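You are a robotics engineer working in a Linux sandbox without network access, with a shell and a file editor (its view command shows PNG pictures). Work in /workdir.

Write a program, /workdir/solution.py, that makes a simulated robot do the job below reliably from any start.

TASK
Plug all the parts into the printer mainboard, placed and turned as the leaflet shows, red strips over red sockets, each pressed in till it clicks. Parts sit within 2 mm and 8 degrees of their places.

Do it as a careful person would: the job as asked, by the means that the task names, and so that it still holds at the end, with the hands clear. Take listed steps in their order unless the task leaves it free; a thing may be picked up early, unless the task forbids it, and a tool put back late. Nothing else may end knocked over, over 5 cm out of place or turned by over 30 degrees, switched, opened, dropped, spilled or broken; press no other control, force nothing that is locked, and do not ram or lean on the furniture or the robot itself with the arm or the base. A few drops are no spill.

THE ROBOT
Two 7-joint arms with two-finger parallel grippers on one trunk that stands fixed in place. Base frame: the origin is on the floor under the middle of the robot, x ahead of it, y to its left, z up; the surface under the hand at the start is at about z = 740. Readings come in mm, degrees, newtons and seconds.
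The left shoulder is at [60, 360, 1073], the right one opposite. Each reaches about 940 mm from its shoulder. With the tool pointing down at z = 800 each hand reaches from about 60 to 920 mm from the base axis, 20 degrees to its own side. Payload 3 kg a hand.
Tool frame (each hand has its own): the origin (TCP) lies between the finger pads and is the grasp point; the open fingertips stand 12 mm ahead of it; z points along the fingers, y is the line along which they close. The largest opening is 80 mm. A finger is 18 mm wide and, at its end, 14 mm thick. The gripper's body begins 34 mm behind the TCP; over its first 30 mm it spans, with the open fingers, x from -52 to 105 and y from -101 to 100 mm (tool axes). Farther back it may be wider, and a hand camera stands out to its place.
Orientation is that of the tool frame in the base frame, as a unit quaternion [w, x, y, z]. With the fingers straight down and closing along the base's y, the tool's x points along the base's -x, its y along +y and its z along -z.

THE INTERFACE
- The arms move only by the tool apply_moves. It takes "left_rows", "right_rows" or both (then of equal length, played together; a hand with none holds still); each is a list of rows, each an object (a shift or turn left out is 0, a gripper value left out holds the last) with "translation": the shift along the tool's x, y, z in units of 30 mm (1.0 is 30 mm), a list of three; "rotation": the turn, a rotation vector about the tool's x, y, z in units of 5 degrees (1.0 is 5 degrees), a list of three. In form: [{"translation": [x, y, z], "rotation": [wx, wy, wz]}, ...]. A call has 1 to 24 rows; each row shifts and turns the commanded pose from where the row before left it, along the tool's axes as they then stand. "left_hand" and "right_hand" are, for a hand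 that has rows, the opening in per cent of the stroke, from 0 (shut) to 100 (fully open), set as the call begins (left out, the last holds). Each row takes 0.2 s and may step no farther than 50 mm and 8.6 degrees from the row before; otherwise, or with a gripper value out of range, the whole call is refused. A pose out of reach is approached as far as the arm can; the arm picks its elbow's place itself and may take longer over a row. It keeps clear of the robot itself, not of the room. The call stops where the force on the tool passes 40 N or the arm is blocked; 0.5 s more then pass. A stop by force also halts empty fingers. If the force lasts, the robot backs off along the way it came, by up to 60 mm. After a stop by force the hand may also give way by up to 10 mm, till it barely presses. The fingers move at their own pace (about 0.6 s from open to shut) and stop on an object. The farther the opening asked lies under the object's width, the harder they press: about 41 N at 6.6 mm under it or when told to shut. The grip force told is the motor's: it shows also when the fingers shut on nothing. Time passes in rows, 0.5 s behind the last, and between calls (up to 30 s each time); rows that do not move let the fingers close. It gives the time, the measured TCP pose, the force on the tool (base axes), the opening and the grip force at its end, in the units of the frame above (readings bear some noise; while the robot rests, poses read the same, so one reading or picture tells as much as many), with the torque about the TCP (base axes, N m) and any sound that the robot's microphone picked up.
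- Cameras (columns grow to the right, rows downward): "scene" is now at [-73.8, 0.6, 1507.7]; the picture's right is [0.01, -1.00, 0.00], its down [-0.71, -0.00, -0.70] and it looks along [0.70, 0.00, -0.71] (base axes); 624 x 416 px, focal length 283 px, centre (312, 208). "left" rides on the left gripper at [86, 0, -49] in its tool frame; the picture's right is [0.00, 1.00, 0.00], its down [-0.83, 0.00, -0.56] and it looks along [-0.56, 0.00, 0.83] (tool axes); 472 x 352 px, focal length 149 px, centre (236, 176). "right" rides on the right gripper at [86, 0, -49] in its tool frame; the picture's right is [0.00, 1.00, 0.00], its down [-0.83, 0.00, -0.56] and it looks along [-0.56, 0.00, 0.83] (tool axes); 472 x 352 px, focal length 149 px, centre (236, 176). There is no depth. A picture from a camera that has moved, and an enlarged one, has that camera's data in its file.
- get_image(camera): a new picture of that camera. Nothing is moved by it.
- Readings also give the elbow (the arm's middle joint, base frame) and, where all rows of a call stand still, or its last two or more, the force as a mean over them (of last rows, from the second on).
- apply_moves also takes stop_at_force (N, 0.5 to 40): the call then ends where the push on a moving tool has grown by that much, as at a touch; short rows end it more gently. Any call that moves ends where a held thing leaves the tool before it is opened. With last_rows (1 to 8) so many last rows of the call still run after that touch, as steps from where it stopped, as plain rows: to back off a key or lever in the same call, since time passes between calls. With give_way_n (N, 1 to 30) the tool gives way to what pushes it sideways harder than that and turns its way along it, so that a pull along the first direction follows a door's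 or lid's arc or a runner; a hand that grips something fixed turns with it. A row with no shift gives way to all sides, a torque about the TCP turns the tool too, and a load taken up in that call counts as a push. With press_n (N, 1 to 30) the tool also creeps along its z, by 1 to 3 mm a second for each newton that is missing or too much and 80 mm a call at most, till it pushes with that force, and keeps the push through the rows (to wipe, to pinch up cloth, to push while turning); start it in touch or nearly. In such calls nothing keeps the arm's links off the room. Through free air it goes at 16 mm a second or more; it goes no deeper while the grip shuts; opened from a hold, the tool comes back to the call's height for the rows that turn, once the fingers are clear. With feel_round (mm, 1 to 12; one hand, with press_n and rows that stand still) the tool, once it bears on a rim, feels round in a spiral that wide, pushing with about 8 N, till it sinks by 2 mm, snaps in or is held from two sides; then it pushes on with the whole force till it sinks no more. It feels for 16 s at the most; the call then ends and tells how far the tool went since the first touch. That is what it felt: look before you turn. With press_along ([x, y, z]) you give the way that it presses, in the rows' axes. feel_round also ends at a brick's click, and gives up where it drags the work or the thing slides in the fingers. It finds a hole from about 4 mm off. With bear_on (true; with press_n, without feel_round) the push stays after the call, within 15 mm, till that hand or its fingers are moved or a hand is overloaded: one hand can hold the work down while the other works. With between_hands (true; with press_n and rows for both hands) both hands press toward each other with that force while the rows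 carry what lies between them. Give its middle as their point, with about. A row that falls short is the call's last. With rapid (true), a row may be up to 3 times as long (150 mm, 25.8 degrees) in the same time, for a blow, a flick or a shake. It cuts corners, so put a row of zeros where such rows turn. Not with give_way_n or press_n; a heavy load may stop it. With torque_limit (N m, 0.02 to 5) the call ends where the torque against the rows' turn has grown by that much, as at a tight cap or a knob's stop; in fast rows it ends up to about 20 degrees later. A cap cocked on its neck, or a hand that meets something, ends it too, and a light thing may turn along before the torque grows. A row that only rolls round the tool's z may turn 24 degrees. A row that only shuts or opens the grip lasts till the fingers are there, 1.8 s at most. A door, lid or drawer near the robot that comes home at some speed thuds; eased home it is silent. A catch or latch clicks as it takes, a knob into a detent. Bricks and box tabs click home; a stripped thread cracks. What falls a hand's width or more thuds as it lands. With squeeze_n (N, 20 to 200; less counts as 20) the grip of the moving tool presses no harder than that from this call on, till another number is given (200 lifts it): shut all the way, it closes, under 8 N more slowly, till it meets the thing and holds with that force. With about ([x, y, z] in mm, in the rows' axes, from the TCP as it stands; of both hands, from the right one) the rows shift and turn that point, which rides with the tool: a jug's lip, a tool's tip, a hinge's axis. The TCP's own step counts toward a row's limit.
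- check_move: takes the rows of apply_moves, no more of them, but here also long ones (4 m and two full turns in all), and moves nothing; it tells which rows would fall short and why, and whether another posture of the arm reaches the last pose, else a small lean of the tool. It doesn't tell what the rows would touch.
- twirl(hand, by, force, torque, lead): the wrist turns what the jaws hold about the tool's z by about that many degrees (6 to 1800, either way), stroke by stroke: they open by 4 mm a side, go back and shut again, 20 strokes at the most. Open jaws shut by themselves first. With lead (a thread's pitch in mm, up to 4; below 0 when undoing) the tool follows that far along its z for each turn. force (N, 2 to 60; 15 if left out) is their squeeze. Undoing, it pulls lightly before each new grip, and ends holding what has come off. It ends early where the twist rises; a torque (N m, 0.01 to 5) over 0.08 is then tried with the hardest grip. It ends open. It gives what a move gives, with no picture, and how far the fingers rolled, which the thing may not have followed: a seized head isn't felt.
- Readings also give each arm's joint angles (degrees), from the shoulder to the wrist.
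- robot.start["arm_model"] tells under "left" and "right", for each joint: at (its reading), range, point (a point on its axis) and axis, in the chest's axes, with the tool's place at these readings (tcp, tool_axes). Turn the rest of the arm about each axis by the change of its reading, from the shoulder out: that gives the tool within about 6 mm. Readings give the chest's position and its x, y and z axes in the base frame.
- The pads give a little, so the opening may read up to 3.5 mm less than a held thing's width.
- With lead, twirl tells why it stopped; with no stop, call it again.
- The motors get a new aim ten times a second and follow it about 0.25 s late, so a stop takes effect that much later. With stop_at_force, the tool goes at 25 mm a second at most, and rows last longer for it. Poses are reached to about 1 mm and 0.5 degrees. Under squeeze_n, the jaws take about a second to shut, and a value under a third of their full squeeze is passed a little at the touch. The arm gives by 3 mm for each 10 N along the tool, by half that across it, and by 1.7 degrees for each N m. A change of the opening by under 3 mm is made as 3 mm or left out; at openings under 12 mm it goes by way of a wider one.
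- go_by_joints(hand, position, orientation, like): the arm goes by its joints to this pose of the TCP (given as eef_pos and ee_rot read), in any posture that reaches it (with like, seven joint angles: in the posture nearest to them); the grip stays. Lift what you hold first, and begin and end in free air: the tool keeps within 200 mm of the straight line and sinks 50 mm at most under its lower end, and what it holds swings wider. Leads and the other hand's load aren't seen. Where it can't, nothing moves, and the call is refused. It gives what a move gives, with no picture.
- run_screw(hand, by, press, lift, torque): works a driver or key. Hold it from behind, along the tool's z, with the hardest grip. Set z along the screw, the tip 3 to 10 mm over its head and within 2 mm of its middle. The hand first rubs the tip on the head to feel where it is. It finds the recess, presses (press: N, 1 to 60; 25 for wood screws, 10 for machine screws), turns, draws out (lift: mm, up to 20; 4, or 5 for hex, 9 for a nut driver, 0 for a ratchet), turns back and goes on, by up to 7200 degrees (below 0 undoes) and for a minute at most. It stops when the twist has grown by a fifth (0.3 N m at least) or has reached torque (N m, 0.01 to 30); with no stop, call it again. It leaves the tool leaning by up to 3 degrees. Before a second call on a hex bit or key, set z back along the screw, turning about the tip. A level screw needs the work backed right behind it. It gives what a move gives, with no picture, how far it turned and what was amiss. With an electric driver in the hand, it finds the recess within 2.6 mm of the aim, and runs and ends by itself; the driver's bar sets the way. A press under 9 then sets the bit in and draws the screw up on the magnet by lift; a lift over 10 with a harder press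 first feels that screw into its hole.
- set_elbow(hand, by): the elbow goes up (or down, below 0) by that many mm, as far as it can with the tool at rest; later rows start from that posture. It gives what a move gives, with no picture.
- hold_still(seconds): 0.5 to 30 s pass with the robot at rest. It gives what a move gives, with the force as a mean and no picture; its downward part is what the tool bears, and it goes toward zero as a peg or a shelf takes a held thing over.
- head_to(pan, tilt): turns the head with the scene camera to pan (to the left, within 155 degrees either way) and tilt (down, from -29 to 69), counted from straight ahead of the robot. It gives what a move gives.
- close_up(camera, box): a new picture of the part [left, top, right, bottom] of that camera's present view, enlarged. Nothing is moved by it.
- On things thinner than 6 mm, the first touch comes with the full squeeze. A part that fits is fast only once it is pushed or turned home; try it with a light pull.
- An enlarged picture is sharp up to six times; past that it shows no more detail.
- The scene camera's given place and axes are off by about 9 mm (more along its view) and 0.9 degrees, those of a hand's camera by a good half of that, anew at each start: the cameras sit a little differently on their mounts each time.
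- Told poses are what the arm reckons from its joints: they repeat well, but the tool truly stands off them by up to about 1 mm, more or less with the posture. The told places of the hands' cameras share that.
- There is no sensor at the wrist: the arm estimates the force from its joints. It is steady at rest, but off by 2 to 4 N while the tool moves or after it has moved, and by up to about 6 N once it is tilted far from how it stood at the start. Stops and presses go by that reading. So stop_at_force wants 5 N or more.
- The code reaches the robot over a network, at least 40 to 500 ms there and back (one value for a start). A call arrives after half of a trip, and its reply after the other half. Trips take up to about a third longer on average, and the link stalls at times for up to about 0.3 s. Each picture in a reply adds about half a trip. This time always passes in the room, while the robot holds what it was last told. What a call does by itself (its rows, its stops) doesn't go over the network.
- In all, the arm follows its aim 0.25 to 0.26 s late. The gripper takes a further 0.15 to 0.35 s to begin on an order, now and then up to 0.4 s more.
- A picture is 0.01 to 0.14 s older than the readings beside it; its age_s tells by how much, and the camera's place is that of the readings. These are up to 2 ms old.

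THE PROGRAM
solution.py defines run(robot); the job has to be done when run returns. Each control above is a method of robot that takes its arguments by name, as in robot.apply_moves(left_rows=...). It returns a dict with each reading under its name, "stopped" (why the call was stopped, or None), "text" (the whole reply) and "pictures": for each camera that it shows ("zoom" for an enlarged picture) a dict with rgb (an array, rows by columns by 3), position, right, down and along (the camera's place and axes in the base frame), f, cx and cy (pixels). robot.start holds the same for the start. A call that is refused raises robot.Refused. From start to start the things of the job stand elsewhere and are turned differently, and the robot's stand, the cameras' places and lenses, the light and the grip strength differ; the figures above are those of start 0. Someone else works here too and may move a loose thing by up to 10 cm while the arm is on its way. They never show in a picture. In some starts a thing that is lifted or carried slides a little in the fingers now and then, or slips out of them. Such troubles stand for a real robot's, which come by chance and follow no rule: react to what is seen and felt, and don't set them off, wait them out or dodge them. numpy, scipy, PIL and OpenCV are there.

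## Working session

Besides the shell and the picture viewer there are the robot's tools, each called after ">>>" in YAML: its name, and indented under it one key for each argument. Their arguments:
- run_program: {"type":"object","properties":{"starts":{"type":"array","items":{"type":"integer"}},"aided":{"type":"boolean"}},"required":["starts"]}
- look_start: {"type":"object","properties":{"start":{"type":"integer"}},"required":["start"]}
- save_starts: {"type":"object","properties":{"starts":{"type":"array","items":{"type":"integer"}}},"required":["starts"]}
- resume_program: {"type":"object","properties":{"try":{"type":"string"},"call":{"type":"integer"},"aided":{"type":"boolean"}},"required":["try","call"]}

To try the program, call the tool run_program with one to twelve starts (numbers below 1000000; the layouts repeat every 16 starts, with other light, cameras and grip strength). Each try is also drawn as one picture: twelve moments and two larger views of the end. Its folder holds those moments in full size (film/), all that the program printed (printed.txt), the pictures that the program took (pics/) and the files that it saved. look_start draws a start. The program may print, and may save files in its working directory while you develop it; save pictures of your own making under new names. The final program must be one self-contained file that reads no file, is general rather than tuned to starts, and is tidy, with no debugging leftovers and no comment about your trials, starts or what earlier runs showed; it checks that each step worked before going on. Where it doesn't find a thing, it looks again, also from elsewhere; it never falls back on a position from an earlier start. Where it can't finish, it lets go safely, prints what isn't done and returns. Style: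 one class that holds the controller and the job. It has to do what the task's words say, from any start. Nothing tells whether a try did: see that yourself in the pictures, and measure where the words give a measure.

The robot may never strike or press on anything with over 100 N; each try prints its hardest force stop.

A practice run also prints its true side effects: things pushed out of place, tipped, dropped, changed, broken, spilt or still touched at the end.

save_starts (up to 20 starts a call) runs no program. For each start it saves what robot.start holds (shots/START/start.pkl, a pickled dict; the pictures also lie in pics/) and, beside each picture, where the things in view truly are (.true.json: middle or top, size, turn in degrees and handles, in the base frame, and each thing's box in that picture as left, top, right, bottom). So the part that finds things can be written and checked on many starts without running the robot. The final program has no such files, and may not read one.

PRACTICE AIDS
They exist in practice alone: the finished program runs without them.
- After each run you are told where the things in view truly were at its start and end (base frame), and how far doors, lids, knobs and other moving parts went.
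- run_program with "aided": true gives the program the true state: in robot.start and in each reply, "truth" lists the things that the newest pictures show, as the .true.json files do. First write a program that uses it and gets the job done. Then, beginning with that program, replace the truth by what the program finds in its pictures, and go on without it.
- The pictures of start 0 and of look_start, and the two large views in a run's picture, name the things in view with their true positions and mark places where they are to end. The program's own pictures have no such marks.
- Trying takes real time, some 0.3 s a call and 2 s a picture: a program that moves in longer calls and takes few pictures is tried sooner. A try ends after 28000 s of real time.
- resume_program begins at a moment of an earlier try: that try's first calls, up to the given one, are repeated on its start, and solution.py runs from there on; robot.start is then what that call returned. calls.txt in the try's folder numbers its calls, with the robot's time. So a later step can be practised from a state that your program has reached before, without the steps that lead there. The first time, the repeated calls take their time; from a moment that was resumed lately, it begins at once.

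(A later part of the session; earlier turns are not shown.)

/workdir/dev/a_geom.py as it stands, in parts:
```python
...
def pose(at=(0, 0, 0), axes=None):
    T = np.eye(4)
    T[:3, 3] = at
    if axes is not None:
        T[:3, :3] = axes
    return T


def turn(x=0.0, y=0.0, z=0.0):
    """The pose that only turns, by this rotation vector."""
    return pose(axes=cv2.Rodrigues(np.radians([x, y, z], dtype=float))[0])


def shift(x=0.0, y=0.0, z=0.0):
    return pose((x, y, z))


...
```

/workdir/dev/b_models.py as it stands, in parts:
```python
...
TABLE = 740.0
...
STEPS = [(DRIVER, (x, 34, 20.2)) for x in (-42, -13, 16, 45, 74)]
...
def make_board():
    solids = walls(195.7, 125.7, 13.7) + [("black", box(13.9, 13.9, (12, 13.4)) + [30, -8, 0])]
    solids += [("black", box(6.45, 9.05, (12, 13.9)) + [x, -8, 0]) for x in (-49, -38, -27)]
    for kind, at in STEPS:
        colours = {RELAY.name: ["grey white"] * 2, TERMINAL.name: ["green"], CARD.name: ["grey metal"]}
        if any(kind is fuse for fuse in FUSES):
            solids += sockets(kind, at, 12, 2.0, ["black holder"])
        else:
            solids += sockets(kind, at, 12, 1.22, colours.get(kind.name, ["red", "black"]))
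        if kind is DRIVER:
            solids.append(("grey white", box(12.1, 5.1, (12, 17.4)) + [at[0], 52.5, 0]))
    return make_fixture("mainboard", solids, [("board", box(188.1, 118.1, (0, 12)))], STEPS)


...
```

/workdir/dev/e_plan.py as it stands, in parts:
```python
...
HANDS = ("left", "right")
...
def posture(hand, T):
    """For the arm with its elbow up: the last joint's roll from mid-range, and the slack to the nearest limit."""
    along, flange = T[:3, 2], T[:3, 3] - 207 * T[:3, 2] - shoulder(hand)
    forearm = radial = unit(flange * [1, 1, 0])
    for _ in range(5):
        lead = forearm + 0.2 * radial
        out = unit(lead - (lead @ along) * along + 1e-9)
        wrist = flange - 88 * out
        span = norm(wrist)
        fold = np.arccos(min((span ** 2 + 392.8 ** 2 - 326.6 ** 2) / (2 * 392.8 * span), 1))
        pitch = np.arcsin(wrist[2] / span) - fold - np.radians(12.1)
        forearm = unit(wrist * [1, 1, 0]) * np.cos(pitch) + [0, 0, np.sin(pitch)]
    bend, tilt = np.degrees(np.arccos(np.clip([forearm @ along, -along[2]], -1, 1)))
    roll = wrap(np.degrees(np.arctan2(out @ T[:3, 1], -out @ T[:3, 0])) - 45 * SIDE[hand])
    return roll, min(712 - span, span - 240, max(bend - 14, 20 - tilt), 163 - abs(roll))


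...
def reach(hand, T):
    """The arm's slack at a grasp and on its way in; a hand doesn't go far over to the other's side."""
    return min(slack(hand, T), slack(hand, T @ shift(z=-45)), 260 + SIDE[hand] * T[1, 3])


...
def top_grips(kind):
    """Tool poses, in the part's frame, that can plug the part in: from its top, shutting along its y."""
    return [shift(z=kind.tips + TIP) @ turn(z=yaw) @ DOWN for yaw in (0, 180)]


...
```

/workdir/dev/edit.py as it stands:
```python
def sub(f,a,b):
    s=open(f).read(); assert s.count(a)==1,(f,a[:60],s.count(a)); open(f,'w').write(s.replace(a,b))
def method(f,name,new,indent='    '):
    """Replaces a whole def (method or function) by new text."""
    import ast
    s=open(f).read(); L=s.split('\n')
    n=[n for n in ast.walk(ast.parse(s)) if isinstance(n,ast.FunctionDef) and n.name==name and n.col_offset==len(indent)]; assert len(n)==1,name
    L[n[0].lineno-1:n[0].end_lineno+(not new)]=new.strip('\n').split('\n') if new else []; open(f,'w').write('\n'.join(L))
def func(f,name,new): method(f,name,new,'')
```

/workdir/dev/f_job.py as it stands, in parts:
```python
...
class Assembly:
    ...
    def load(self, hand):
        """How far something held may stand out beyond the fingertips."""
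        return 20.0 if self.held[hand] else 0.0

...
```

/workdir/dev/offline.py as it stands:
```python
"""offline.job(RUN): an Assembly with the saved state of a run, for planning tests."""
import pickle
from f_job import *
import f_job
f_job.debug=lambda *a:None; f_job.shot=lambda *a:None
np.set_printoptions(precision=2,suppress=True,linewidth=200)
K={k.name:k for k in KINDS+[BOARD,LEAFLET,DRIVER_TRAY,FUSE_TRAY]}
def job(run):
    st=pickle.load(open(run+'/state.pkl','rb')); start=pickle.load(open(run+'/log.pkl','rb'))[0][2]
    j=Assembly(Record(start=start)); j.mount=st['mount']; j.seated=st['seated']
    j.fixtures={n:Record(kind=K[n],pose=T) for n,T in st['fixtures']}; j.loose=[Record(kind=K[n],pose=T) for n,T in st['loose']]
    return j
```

View /tmp/m.png

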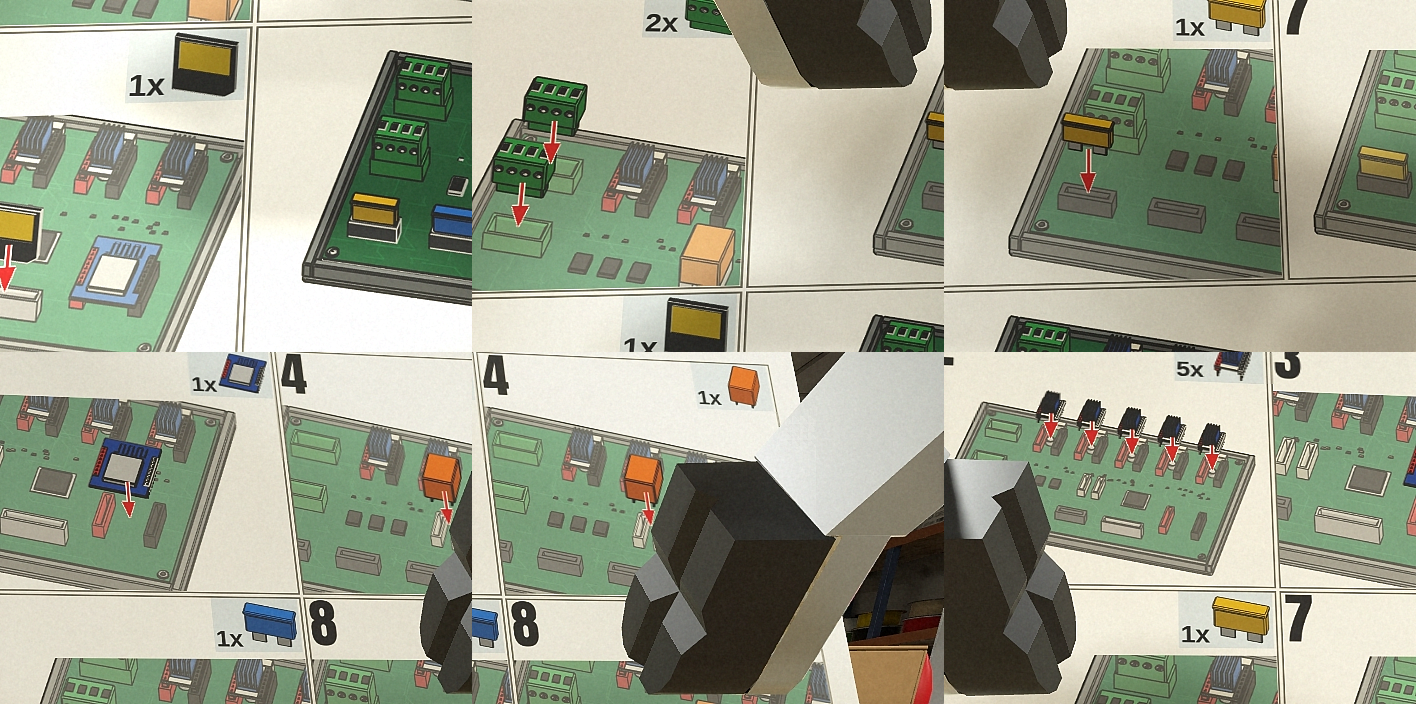

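```bash
cd /workdir/dev; python3 - <<'E' | head -40
from edit import *
sub('e_plan.py',"max(bend - 14, 20 - tilt), 163 - abs(roll))","max(bend - 14, 20 - tilt, 75 - abs(roll)), 163 - abs(roll))")
from offline import *
import glob,json
for s in range(16):
    t=json.load(open(glob.glob('../shots/%d/pics/*scene*.true.json'%s)[0])); t=t if isinstance(t,list) else list(t.values())[0]
    b=[e for e in t if 'mainboard' in e['name']][0]; B=pose((*b['centre'][:2],TABLE))@turn(z=b['yaw'])
    print(s,b['centre'][:2],b['yaw'],[[int(reach(h,B@shift(*STEPS[k][1])@g)) for h in HANDS for g in top_grips(STEPS[k][0])] for k in (6,9,11)])
E
```

```text
Traceback (most recent call last):
  File "<stdin>", line 7, in <module>
TypeError: 'float' object is not iterable
```

```bash
cd /workdir && ls dev runs | head -120 && wc -l dev/[a-f]_*.py
```

```text
dev:
a_geom.py
b_models.py
base.py
brief.py
build.py
c_match.py
d_search.py
e_plan.py
edit.py
evalplan.py
evalrec.py
exp_side.py
f_job.py
fitboard.py
fitboard2.py
fitfinger.py
fitleaf.py
fitparts.py
fitrest.py
fittray.py
mkexp.py
mont.py
offline.py
pics.py
replay.py
showrec.py
showtext.py
textset.py
tools.py
z_debug.py

runs:
002_start1
003_start1
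004_start1
005_start1
006_start16
006_start18
006_start19
006_start20
006_start21
006_start22
006_start23
006_start24
006_start25
006_start26
006_start27
006_start28
007_start1
008_start1
009_start0
009_start1
009_start12
009_start5
010_start1
010_start12
011_start32
011_start33
011_start34
011_start35
011_start36
011_start37
011_start38
011_start39
011_start40
011_start41
011_start42
011_start43
012_start44
012_start45
012_start46
012_start47
013_start44
013_start45
013_start46
013_start47
  130 dev/a_geom.py
  174 dev/b_models.py
  185 dev/c_match.py
  257 dev/d_search.py
  216 dev/e_plan.py
  786 dev/f_job.py
 1748 total
```

```bash
cd /workdir && sed -n 1,420p dev/f_job.py
```

```text
from e_plan import *
# ---------------------------------------------------------------- the robot and its job

SPOT_COLOURS = ("blue", "orange", "green", "yellow", "red")
AIM_OFFSETS = ((0, 0), (0, 0), (1, 0), (-1, 0), (0, 1), (0, -1))
EMPTY = 0.6  # shut fingers that read less than this hold nothing
LIGHT_PUSH, FIRM_PUSH, FULL_PUSH = 14.0, 27.0, 35.0


class Assembly:
    """Finds the board and the parts, and plugs them in with both arms.

    A step that goes wrong raises RuntimeError; the job then backs off, looks at the table anew and goes on.
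    """

    def __init__(self, robot):
        self.robot = robot
        self.now = robot.start
        self.aim = {hand: self.tool(hand) for hand in HANDS}
        self.mount = {hand: MOUNT for hand in HANDS}
        self.held = {hand: None for hand in HANDS}
        self.calibrated = set()
        self.fixtures, self.fixtures_known = {}, False
        self.loose, self.hints = [], []
        self.seated = {}
        self.failed_poses = []
        self.setbacks = 0
        self.clicked = False

    # ------------------------------------------------------------ what is known

    def tool(self, hand):
        w, x, y, z = self.now[f"{hand}_ee_rot"]
        return pose(self.now[f"{hand}_eef_pos"], Rotation.from_quat([x, y, z, w]).as_matrix())

    def opening(self, hand):
        return self.now[f"{hand}_grip_width"]

    def force(self, hand):
        return np.array(self.now[f"{hand}_wrist_force"])

    def load(self, hand):
        """How far something held may stand out beyond the fingertips."""
        return 20.0 if self.held[hand] else 0.0

    def seat(self, step, way=0):
        return self.fixtures[BOARD.name].pose @ shift(*STEPS[step][1]) @ turn(z=way)

    def open_steps(self, kind):
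        return [step for step, (own, _) in enumerate(STEPS) if own is kind and step not in self.seated]

    def wanted(self):
        """The kinds of part of which not all are found."""
        known = self.loose + [held for held in self.held.values() if held]
        return [kind for kind in KINDS if sum(part.kind is kind for part in known) < len(self.open_steps(kind))]

    def things(self):
        plugged = [Record(kind=STEPS[step][0], pose=self.seat(step, way)) for step, way in self.seated.items()]
        return list(self.fixtures.values()) + self.loose + plugged

    def carried(self):
        return [Record(kind=held.kind, pose=self.tool(hand) @ held.pose) for hand, held in self.held.items() if held]

    def obstacles(self, near=None, but=None):
        """Points on all that stands on the table: dense ones round a place, sparse ones elsewhere."""
        points = np.vstack([NOWHERE] + [
            apply(thing.pose, thing.kind.cloud[::1 if thing.kind.name in self.fixtures else 3])
            for thing in self.things() if thing is not but])
        sparse = (np.arange(len(points)) % 23 == 0) | ((points[:, 2] > TABLE + 50) & (np.arange(len(points)) % 3 == 0))
        if near is None:
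            return points[sparse & (points[:, 2] > TABLE + 8)]
        distance = norm((points - near)[:, :2])
        return points[(points[:, 2] > TABLE + 3) & ((distance < 42) | (sparse & (distance < 220)))]

    # ------------------------------------------------------------ moving

    def play(self, paths, openings=None, **options):
        """Leads the hands through their poses, one to a row; tells whether that ran to its end."""
        count = max(map(len, paths.values()))
        for first in range(0, count, 24):
            arguments = {f"{hand}_hand": float(np.clip(width / 0.8, 0, 100)) for hand, width in (openings or {}).items()}
            for hand, path in paths.items():
                rows = arguments[f"{hand}_rows"] = []
                for k in range(first, min(first + 24, count)):
                    goal = path[min(k, len(path) - 1)]
                    step, self.aim[hand] = inverse(self.aim[hand]) @ goal, goal
                    rows.append({"translation": list(step[:3, 3] / 30), "rotation": list(rotvec(step) / 5)})
            self.now = self.robot.apply_moves(**arguments, **options)
            self.clicked |= any(sound in (self.now.get("heard") or "") for sound in ("snap", "click"))
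            debug_reply(self.now)
            if self.now["stopped"]:
                self.aim.update({hand: self.tool(hand) for hand in paths})
                return False
        return True

    def move(self, hand, goal, step=45.0, **options):
        return self.play({hand: line(self.aim[hand], goal, step) + [goal]}, **options)

    def hone(self, hand, goal, tolerance=0.3):
        """In free air, corrects the tool's pose till it reads the goal."""
        self.aim[hand] = self.tool(hand)
        for _ in range(3):
            if not close(self.tool(hand), goal, tolerance, 2 * tolerance):
                self.move(hand, goal, 10.0)
                self.aim[hand] = self.tool(hand)
        if not close(self.tool(hand), goal, 1.5, 2):
            raise RuntimeError("an arm can't reach its goal")

    def grip(self, hand, width):
        """Opens or shuts the fingers, and waits till they stand."""
        self.play({hand: [self.aim[hand]]}, {hand: width})
        for _ in range(4):
            before = self.opening(hand)
            self.play({hand: [self.aim[hand]]})
            if abs(self.opening(hand) - before) < 0.4:
                break

    def route(self, hand, goal):
        """A way to the goal over and past all things, on which the wrist turns the way that it can."""
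        start, points, boxes = self.aim[hand], self.obstacles(), gripper_boxes(0, 80, self.load(hand))
        roll = posture(hand, goal)[0] - posture(hand, start)[0]
        options = []
        for height, back in ((0, 0), (90, 0), (120, 0), (120, 50), (150, 100), (200, 170)):
            up, over = (shift(x=-back, z=max(TABLE + height - T[2, 3], 0)) @ T for T in (start, goal))
            room = min(headroom(T, boxes, points, 8, CEILING - 8) for T in [up] + line(up, over, 20.0, roll))
            options.append((room, up, over))
            if room > 5:
                break
        _, up, over = max(options, key=lambda option: option[0])
        rise, sink = (line(A, B) if apart(A, B)[0] > 0.1 else [] for A, B in ((start, up), (over, goal)))
        return rise + line(up, over, roll=roll) + sink + [goal]

    def travel(self, opening=None, **goals):
        """Takes hands through free air to their goals; empty ones take on the opening."""
        for _ in range(3):
            self.aim.update({hand: self.tool(hand) for hand in goals})
            openings = {hand: opening for hand in goals if opening and not self.held[hand]}
            if not self.play({hand: self.route(hand, goal) for hand, goal in goals.items()}, openings):
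                raise RuntimeError(f"a move was stopped: {self.now['stopped']}")
            if any(apart(self.tool(hand), goal)[0] > 4 for hand, goal in goals.items()):
                self.play({hand: [goal] * 2 for hand, goal in goals.items()})
            goals = {hand: goal for hand, goal in goals.items() if not close(self.tool(hand), goal, 4, 2)}
            if not goals:
                return
            debug("short", [(hand, apart(self.tool(hand), goal), self.now[f"{hand}_joint angles"]) for hand, goal in goals.items()])
        self.aim.update({hand: self.tool(hand) for hand in goals})
        raise RuntimeError("an arm can't reach its goal")

    def park(self, hand):
        """Takes a hand out to its own side; one that holds a part stays over the table."""
        out = min(SIDE[hand] * self.fixtures[BOARD.name].pose[1, 3] + 420, 520) if self.held[hand] else 520
        parking = pose((540, out * SIDE[hand], TABLE + 170)) @ turn(z=30 * SIDE[hand]) @ DOWN
        if apart(self.aim[hand], parking)[0] > 20:
            self.travel(**{hand: parking})

    def bring(self, hand, goal, opening=80.0):
        """Takes one hand to the goal, with the other one out of its way."""
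        self.park(OTHER[hand])
        self.travel(opening, **{hand: goal})

    def approach(self, hand, goal):
        """The last of the way to a goal, slowly and by feel; gives how far short of it the hand ends."""
        before, last = goal @ shift(z=-20), goal @ shift(z=-4)
        if self.move(hand, before, 5.0, stop_at_force=8):
            self.hone(hand, before)
            self.play({hand: line(self.aim[hand], last, 4.0) + line(last, goal, 1.3) + [goal]}, stop_at_force=7)
        debug("approached", (inverse(goal) @ self.tool(hand))[:3, 3])
        return apart(self.tool(hand), goal)[0]

    def withdraw(self, hand):
        """Draws a hand back along its fingers till it is above all things."""
        clear = self.aim[hand] @ shift(z=-12)
        goal = hovering(self.aim[hand], self.load(hand))
        if not self.play({hand: line(self.aim[hand], clear, 6.0) + line(clear, goal, 20.0) + [goal]}):
            raise RuntimeError(f"a move was stopped: {self.now['stopped']}")

    # ------------------------------------------------------------ looking

    def look(self, hand, point=None, size=60.0):
        """A picture of a hand's camera, enlarged to show that many mm round the point."""
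        left, top, right, bottom = 0, 0, 472, 352
        if point is not None:
            x, y, depth = apply(inverse(self.tool(hand) @ self.mount[hand]), point)
            focal = self.robot.start["pictures"][hand]["f"]
            half = np.array([236, 176]) * np.clip(focal * size / max(depth, 1) / 352, 1 / 6, 1)
            middle = np.clip(np.array([236, 176]) + focal * np.array([x, y]) / max(depth, 1), half, [472, 352] - half)
            (left, top), (right, bottom) = middle - half, middle + half
        picture = self.robot.close_up(camera=hand, box=[float(v) for v in (left, top, right, bottom)])["pictures"]["zoom"]
        tool = pose(self.tool(hand)[:3, 3], (told_camera(picture) @ inverse(MOUNT))[:3, :3])
        view = make_view(picture, tool @ self.mount[hand])
        view.tool, view.fingers = tool, (make_shape(finger_solids(self.opening(hand))), tool)
        return view

    def covers(self, views, near, but=None):
        """The shapes that may hide something near a point in these views."""
        reach = {thing.kind.name: 170 for thing in self.fixtures.values()}
        return [(thing.kind.shape, thing.pose) for thing in self.things() if thing is not but
                and norm(thing.pose[:3, 3] - near) < reach.get(thing.kind.name, 50)] + [views[-1].fingers]

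    def viewpoint(self, hand, point, distance, slant, yaw):
        """A free pose, as near as may be to the one asked, from which the camera looks at the point."""
        points, boxes, options = self.obstacles(), gripper_boxes(0, 80, self.load(hand)), []
        azimuth = heading(point - shoulder(hand))
        for farther, flatter, turned in itertools.product((1, 1.2, 1.45, 1.8), (0, 12, 24, 36), (0, -20, 20, -40, 40)):
            T = turn(z=azimuth + yaw + turned) @ turn(y=34 - slant - flatter) @ DOWN
            camera = T @ self.mount[hand]
            T[:3, 3] = point - distance * farther * camera[:3, 2] - camera[:3, 3]
            options.append((60 * (farther - 1) + flatter + 0.4 * abs(turned), T))
        for _, T in sorted(options, key=lambda option: option[0]):
            if slack(hand, T) > 3 and headroom(T, boxes, points, 12, CEILING - 10) > 10:
                return T
        raise RuntimeError("a place can't be seen from near by")

    def look_from(self, hand, point, distance, slant, yaw, size):
        self.bring(hand, self.viewpoint(hand, point, distance, slant, yaw))
        return self.look(hand, point, size)

    def variation(self):
        """A number from -1 to 1 that changes with each setback, so that a second look is from elsewhere."""
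        return np.sin(2.2 * self.setbacks)

    def calibrate_on_fingers(self, hand):
        """Finds where the camera sits on the hand, from the picture of the hand's own fingers."""
        view = self.look(hand, self.tool(hand)[:3, 3], 125.0)
        shape, tool = view.fingers
        steps = np.arange(-18, 19, 3.0)
        poses = np.array([tool @ shift(*step) for step in itertools.product(steps, steps, steps)])
        scores = colour_scores(shape, poses, [view], 1.0)
        fits = []
        for _ in range(6):
            T = poses[np.argmax(scores)]
            scores[norm(poses[:, :3, 3] - T[:3, 3]) < 5] = -np.inf
            fits.append(fit(shape, T, [view], (5, 5, 3, 3, 2, 2, 1, 1), prior=(T, [30, 30, 30, 0.3, 0.1, 0.3])))
        found = max(fits, key=lambda found: found.share)
        debug("fingers", hand, found.share, (inverse(tool) @ found.pose)[:3, 3], rotvec(inverse(tool) @ found.pose))
        if found.share < 0.35:
            raise RuntimeError(f"the {hand} camera doesn't make out its fingers")
        self.mount[hand] = inverse(found.pose) @ view.camera

    def calibrate_on_board(self, hand):
        """Turns the camera's mount about the fingers till the board is seen level."""
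        board = self.fixtures[BOARD.name]
        tool = self.locate(board, hand, play=5.0).tool
        level = turn(*tool[:3, :3].T @ np.degrees(np.cross(board.pose[:3, 2], [0, 0, 1])))
        self.mount[hand] = level @ self.mount[hand]
        board.pose = tool @ level @ inverse(tool) @ board.pose
        self.calibrated.add(hand)
        debug("levelled", hand, board.pose[:3, 3], rotvec(board.pose), rotvec(level))

    def refit(self, thing, views, reach=0, play=0.7):
        """Fits a fixture anew, looking for it within the reach; tells which share of its edges is found."""
        starts = [thing.pose]
        if reach:
            yaws = heading(thing.pose[:, 0]) + np.arange(-20, 21, 10)
            T = search_standing(thing.kind, views[-1:], thing.pose[:3, 3], reach, yaws)[0]
            starts += [T @ shift(x, y) for x, y in ((0, 0), (4, 0), (-4, 0), (0, 4), (0, -4))]
        before, fits = thing.pose, []
        for thing.pose in starts:
            others = [(other.kind.shape, other.pose) for other in self.things() + self.carried()
                      if other.kind.name not in self.fixtures and norm((other.pose - thing.pose)[:2, 3]) < 120]
            scales = (4, 4, 3, 2, 2, 1, 1) if reach else (3, 2, 2, 1, 1)
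            fits.append(fit_standing(thing.kind, thing.pose, views, scales, others + [views[-1].fingers], play))
        found = max(fits, key=lambda found: found.share)
        thing.pose = found.pose if found.share > 0.3 else before
        debug("refit", thing.kind.name, found.share, [round(f.share, 2) for f in fits], (inverse(before) @ found.pose)[:3, 3], rotvec(inverse(before) @ found.pose))
        return found.share

    def locate(self, thing, hand, play=0.7):
        """Fits a fixture in a picture of its own, from another side if need be; gives that picture."""
        middle, distance, slant = ((0, 60, 100), 340, 42) if thing.kind is LEAFLET else ((0, 0, 0), 200, 24)
        for flatter, yaw, enough in ((0, 0, 0.45), (-14, 35, 0.4), (12, -35, 0.35)):
            point = apply(thing.pose, middle)
            view = self.look_from(hand, point, distance, slant + flatter, yaw + 20 * self.variation(), 1.25 * distance)
            share = self.refit(thing, [view], 120, play)
            shot(thing.kind.name, thing.kind.shape, thing.pose, [view], [view.fingers])
            if share > enough and norm(apply(thing.pose, middle) - point) < 35:
                return view
        raise RuntimeError(f"the {thing.kind.name} isn't found")

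    def find_fixtures(self):
        """Finds the board, the leaflet and the trays: roughly from high up, then each from near by."""
        sideways = 30 + 60 * self.variation()
        if len(self.calibrated) < len(HANDS):
            self.travel(50.0, **{hand: pose((480, 150 * SIDE[hand] + sideways, TABLE + 290)) @ DOWN for hand in HANDS})
            for hand in set(HANDS) - self.calibrated:
                self.calibrate_on_fingers(hand)
        self.travel(80.0, **{hand: pose((540, 150 * SIDE[hand] + sideways, TABLE + 330)) @ turn(y=-12) @ DOWN
                             for hand in HANDS})
        views = [self.look(hand, (680, 30 + 100 * SIDE[hand], TABLE), 640.0) for hand in HANDS]
        yaws = np.arange(-130, -49, 10)
        board = search_standing(BOARD, views, (650, 30), 400, yaws)[0]
        before, self.fixtures = self.fixtures, {BOARD.name: Record(kind=BOARD, pose=board)}
        for kind, offset in ((LEAFLET, (0, 190)), (FUSE_TRAY, (-240, 0)), (DRIVER_TRAY, (240, 0))):
            T = search_standing(kind, views, apply(board, (*offset, 0)), 180, yaws)[0]
            self.fixtures[kind.name] = Record(kind=kind, pose=T)
        debug("rough", [(t.pose[:2, 3].round(), round(heading(t.pose[:, 0]))) for t in self.fixtures.values()])
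        for hand in HANDS[::-1]:
            if hand not in self.calibrated:
                self.calibrate_on_board(hand)
        for thing in self.fixtures.values():
            if thing.kind is not BOARD or before:
                self.locate(thing, "right" if thing.kind is DRIVER_TRAY else "left")
            old = before.get(thing.kind.name, thing)
            if not close(old.pose, thing.pose, 6, 3):
                self.loose = [part for part in self.loose if norm((part.pose - old.pose)[:2, 3]) > 130]
        debug("fixtures", [(t.pose[:3, 3].round(1), round(heading(t.pose[:, 0]), 1)) for t in self.fixtures.values()])
        self.fixtures_known = True

    def scan(self):
        """Looks at the table from above, piece by piece; gives the patches of colour that may be parts."""
        middle, spots = self.fixtures[BOARD.name].pose[:3, 3] + np.array([40, 70, 0]) * self.variation(), []
        for hand, x, y in (("right", -130, -300), ("right", 130, -300), ("right", 110, 0), ("right", -130, 0),
                           ("left", -130, 300), ("left", 130, 300)):
            point = middle + [x, y, 0]
            yaw = 40 * self.variation() - heading(point - shoulder(hand))
            view = self.look_from(hand, point, 300, 16, yaw, 520.0 if self.setbacks % 2 else 380.0)
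            spots += [spot for colour in SPOT_COLOURS for spot in colour_spots(view, colour, self.things() + self.carried())]
        return [spot for spot in spots if min(norm((spot.point - shoulder(hand))[:2]) for hand in HANDS) < 960]

    def identify(self, colour, point, views):
        """The best fit, round the point, of each missing kind of part that has this colour."""
        others, found = self.covers(views, point), []
        for kind in self.wanted():
            if kind.colour == colour:
                guesses = search(kind, point, views, 8)
                guesses += [thing.pose @ shift(*at) @ turn(z=yaw) for thing in self.fixtures.values() for yaw in (0, 180)
                            for own, at in thing.kind.holders if own is kind and norm(apply(thing.pose, at) - point) < 22]
                found.append(recognise(kind, guesses, views, others))
        return found

    def inspect(self, colour, point):
        """Looks closely at a patch of colour from two sides, and notes which part lies there and how."""
        hand, spots, views = nearer_hand(point), [], []
        for yaw in (-35, 35) if posture(hand, self.aim[hand])[0] + 45 * SIDE[hand] > 0 else (35, -35):
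            views.append(self.look_from(hand, point, 135, 34, yaw + 30 * self.variation(), 66.0))
            seen = colour_spots(views[-1], colour, self.things() + self.carried())
            if seen:
                spots.append(max(seen, key=lambda spot: spot.area / (1 + (norm(spot.point - point) / 12) ** 2)))
                point = crossing(spots)
        found = self.identify(colour, point, views) if spots else []
        debug("inspect", colour, point, [(f.kind.name, round(f.share, 2), round(f.merit)) for f in found])
        part = max(found, key=lambda part: part.merit, default=None)
        if part and part.share > 0.42 and part.merit > 55:
            shot("inspect", part.kind.shape, part.pose, views, self.covers(views, point))
            part.pose = settled(part, self.fixtures.values())
            self.loose = [other for other in self.loose if norm(middle_of(other) - middle_of(part)) > 8] + [part]
            debug("  ->", part.kind.name, middle_of(part), np.degrees(np.arccos(part.pose[2, 2].clip(-1, 1))))

    def find_parts(self):
        """Looks for the missing parts, first where they were last."""
        while self.hints:
            self.inspect(*self.hints.pop())
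        spots = self.scan() if self.wanted() else []
        while True:
            colours = [kind.colour for kind in self.wanted()]
            spots = [spot for spot in spots if spot.colour in colours and not any(
                norm(np.cross(middle_of(part) - spot.view.camera[:3, 3], spot.ray)) < 15 and part.kind.colour == spot.colour
                or norm(np.cross(middle_of(part) - spot.view.camera[:3, 3], spot.ray)) < 15 and spot.area < 70
                for part in self.loose)]
            if not spots:
                return
            spot = min(spots, key=lambda s: norm(s.point - self.aim[nearer_hand(s.point)][:3, 3]) + 3000 * (s.area < 70)
                       + 600 * (s.colour == "red") + 1500 * (nearer_hand(s.point) == "right"))
            spots = [s for s in spots if s.colour != spot.colour or norm(s.point - spot.point) > 10]
            self.inspect(spot.colour, spot.point)

    def look_again(self, hand, part, earlier=()):
        """Fits a part anew from where the hand stands, and gives the picture; it has to be about where it was."""
        middle = middle_of(part)
        views = [*earlier, self.look(hand, middle, 50.0)]
        others = self.covers(views, middle, part) + [
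            (make_shape(finger_solids(self.opening(giver))), part.pose @ inverse(held.pose))
            for giver, held in self.held.items() if held]
        guesses = [part.pose]
        if not earlier:
            guesses.append(climb(part.kind.shape, part.pose, views, [2, 2, 0.5, 0, 0, 2], 0.4)[0])
            guesses += [shift(x, y) @ part.pose for x, y in ((2, 0), (-2, 0), (0, 2), (0, -2))]
        prior = (part.pose, [2, 2, 2, 1, 1, 1] if self.carried() else [3, 3, 0.3, 0.5, 0.5, 2])
        found = best_of(rate(part.kind, T, views, (3, 2, 2, 1, 1), others, prior) for T in guesses)
        debug("again", part.kind.name, found.share, found.colours, (found.pose - part.pose)[:3, 3], rotvec(found.pose @ inverse(part.pose)))
        shot("again", part.kind.shape, found.pose, views[-1:], others)
        if found.share < 0.36 or not close(found.pose, part.pose, 7, 12):
            raise RuntimeError(f"the {part.kind.name} isn't where it was")
        part.pose = found.pose
        return views[-1]

    def look_at_held(self, hand):
        held = self.held[hand]
        if self.opening(hand) < EMPTY:
            raise RuntimeError(f"the {held.kind.name} has left the {hand} hand")
        return self.look(hand, apply(self.tool(hand) @ held.pose, held.kind.middle), 50.0)

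    def fit_in_hand(self, hand, views, guesses=None):
        """Fits the held part anew in its own hand's picture, and maybe in one from the side.

        A single picture tells little along its line of sight, so that is left alone unless the part has slid.
        """
        held, inward = self.held[hand], inverse(views[0].tool)
        others = self.covers(views[:1], views[0].tool[:3, 3])
        found = fit_held(held.kind, guesses or [held.pose],
                         [Record(**{**vars(view), "camera": inward @ view.camera}) for view in views],
                         [(shape, inward @ T) for shape, T in others])
        sight_line = unit(middle_of(held) - self.mount[hand][:3, 3])
        moved = middle_of(found) - middle_of(held)
        debug("in hand", len(views), held.kind.name, found.share, self.opening(hand), moved, rotvec(found.pose @ inverse(held.pose)), "along", moved @ sight_line)
        shot("in hand", held.kind.shape, views[0].tool @ found.pose, views, others)
        held.sure = found.share > 0.36
        if held.sure:
            slid = norm(np.cross(moved, sight_line)) > 1.3 or apart(found.pose, held.pose)[1] > 5
            held.pose = found.pose if slid or views[1:] else shift(*-(moved @ sight_line) * sight_line) @ found.pose

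    def look_in_hand(self, hand, guesses=None):
        self.fit_in_hand(hand, [self.look_at_held(hand)], guesses)

    # ------------------------------------------------------------ planning

    def best_seat(self, hand, kind, grip):
        """Which open step a hand with this grip does best, which way round, and with how much slack."""
        spare, step, way = max((min(reach(hand, self.seat(step, way) @ grip), 20), -step, way)
                               for step in self.open_steps(kind) for way in kind.ways)
```

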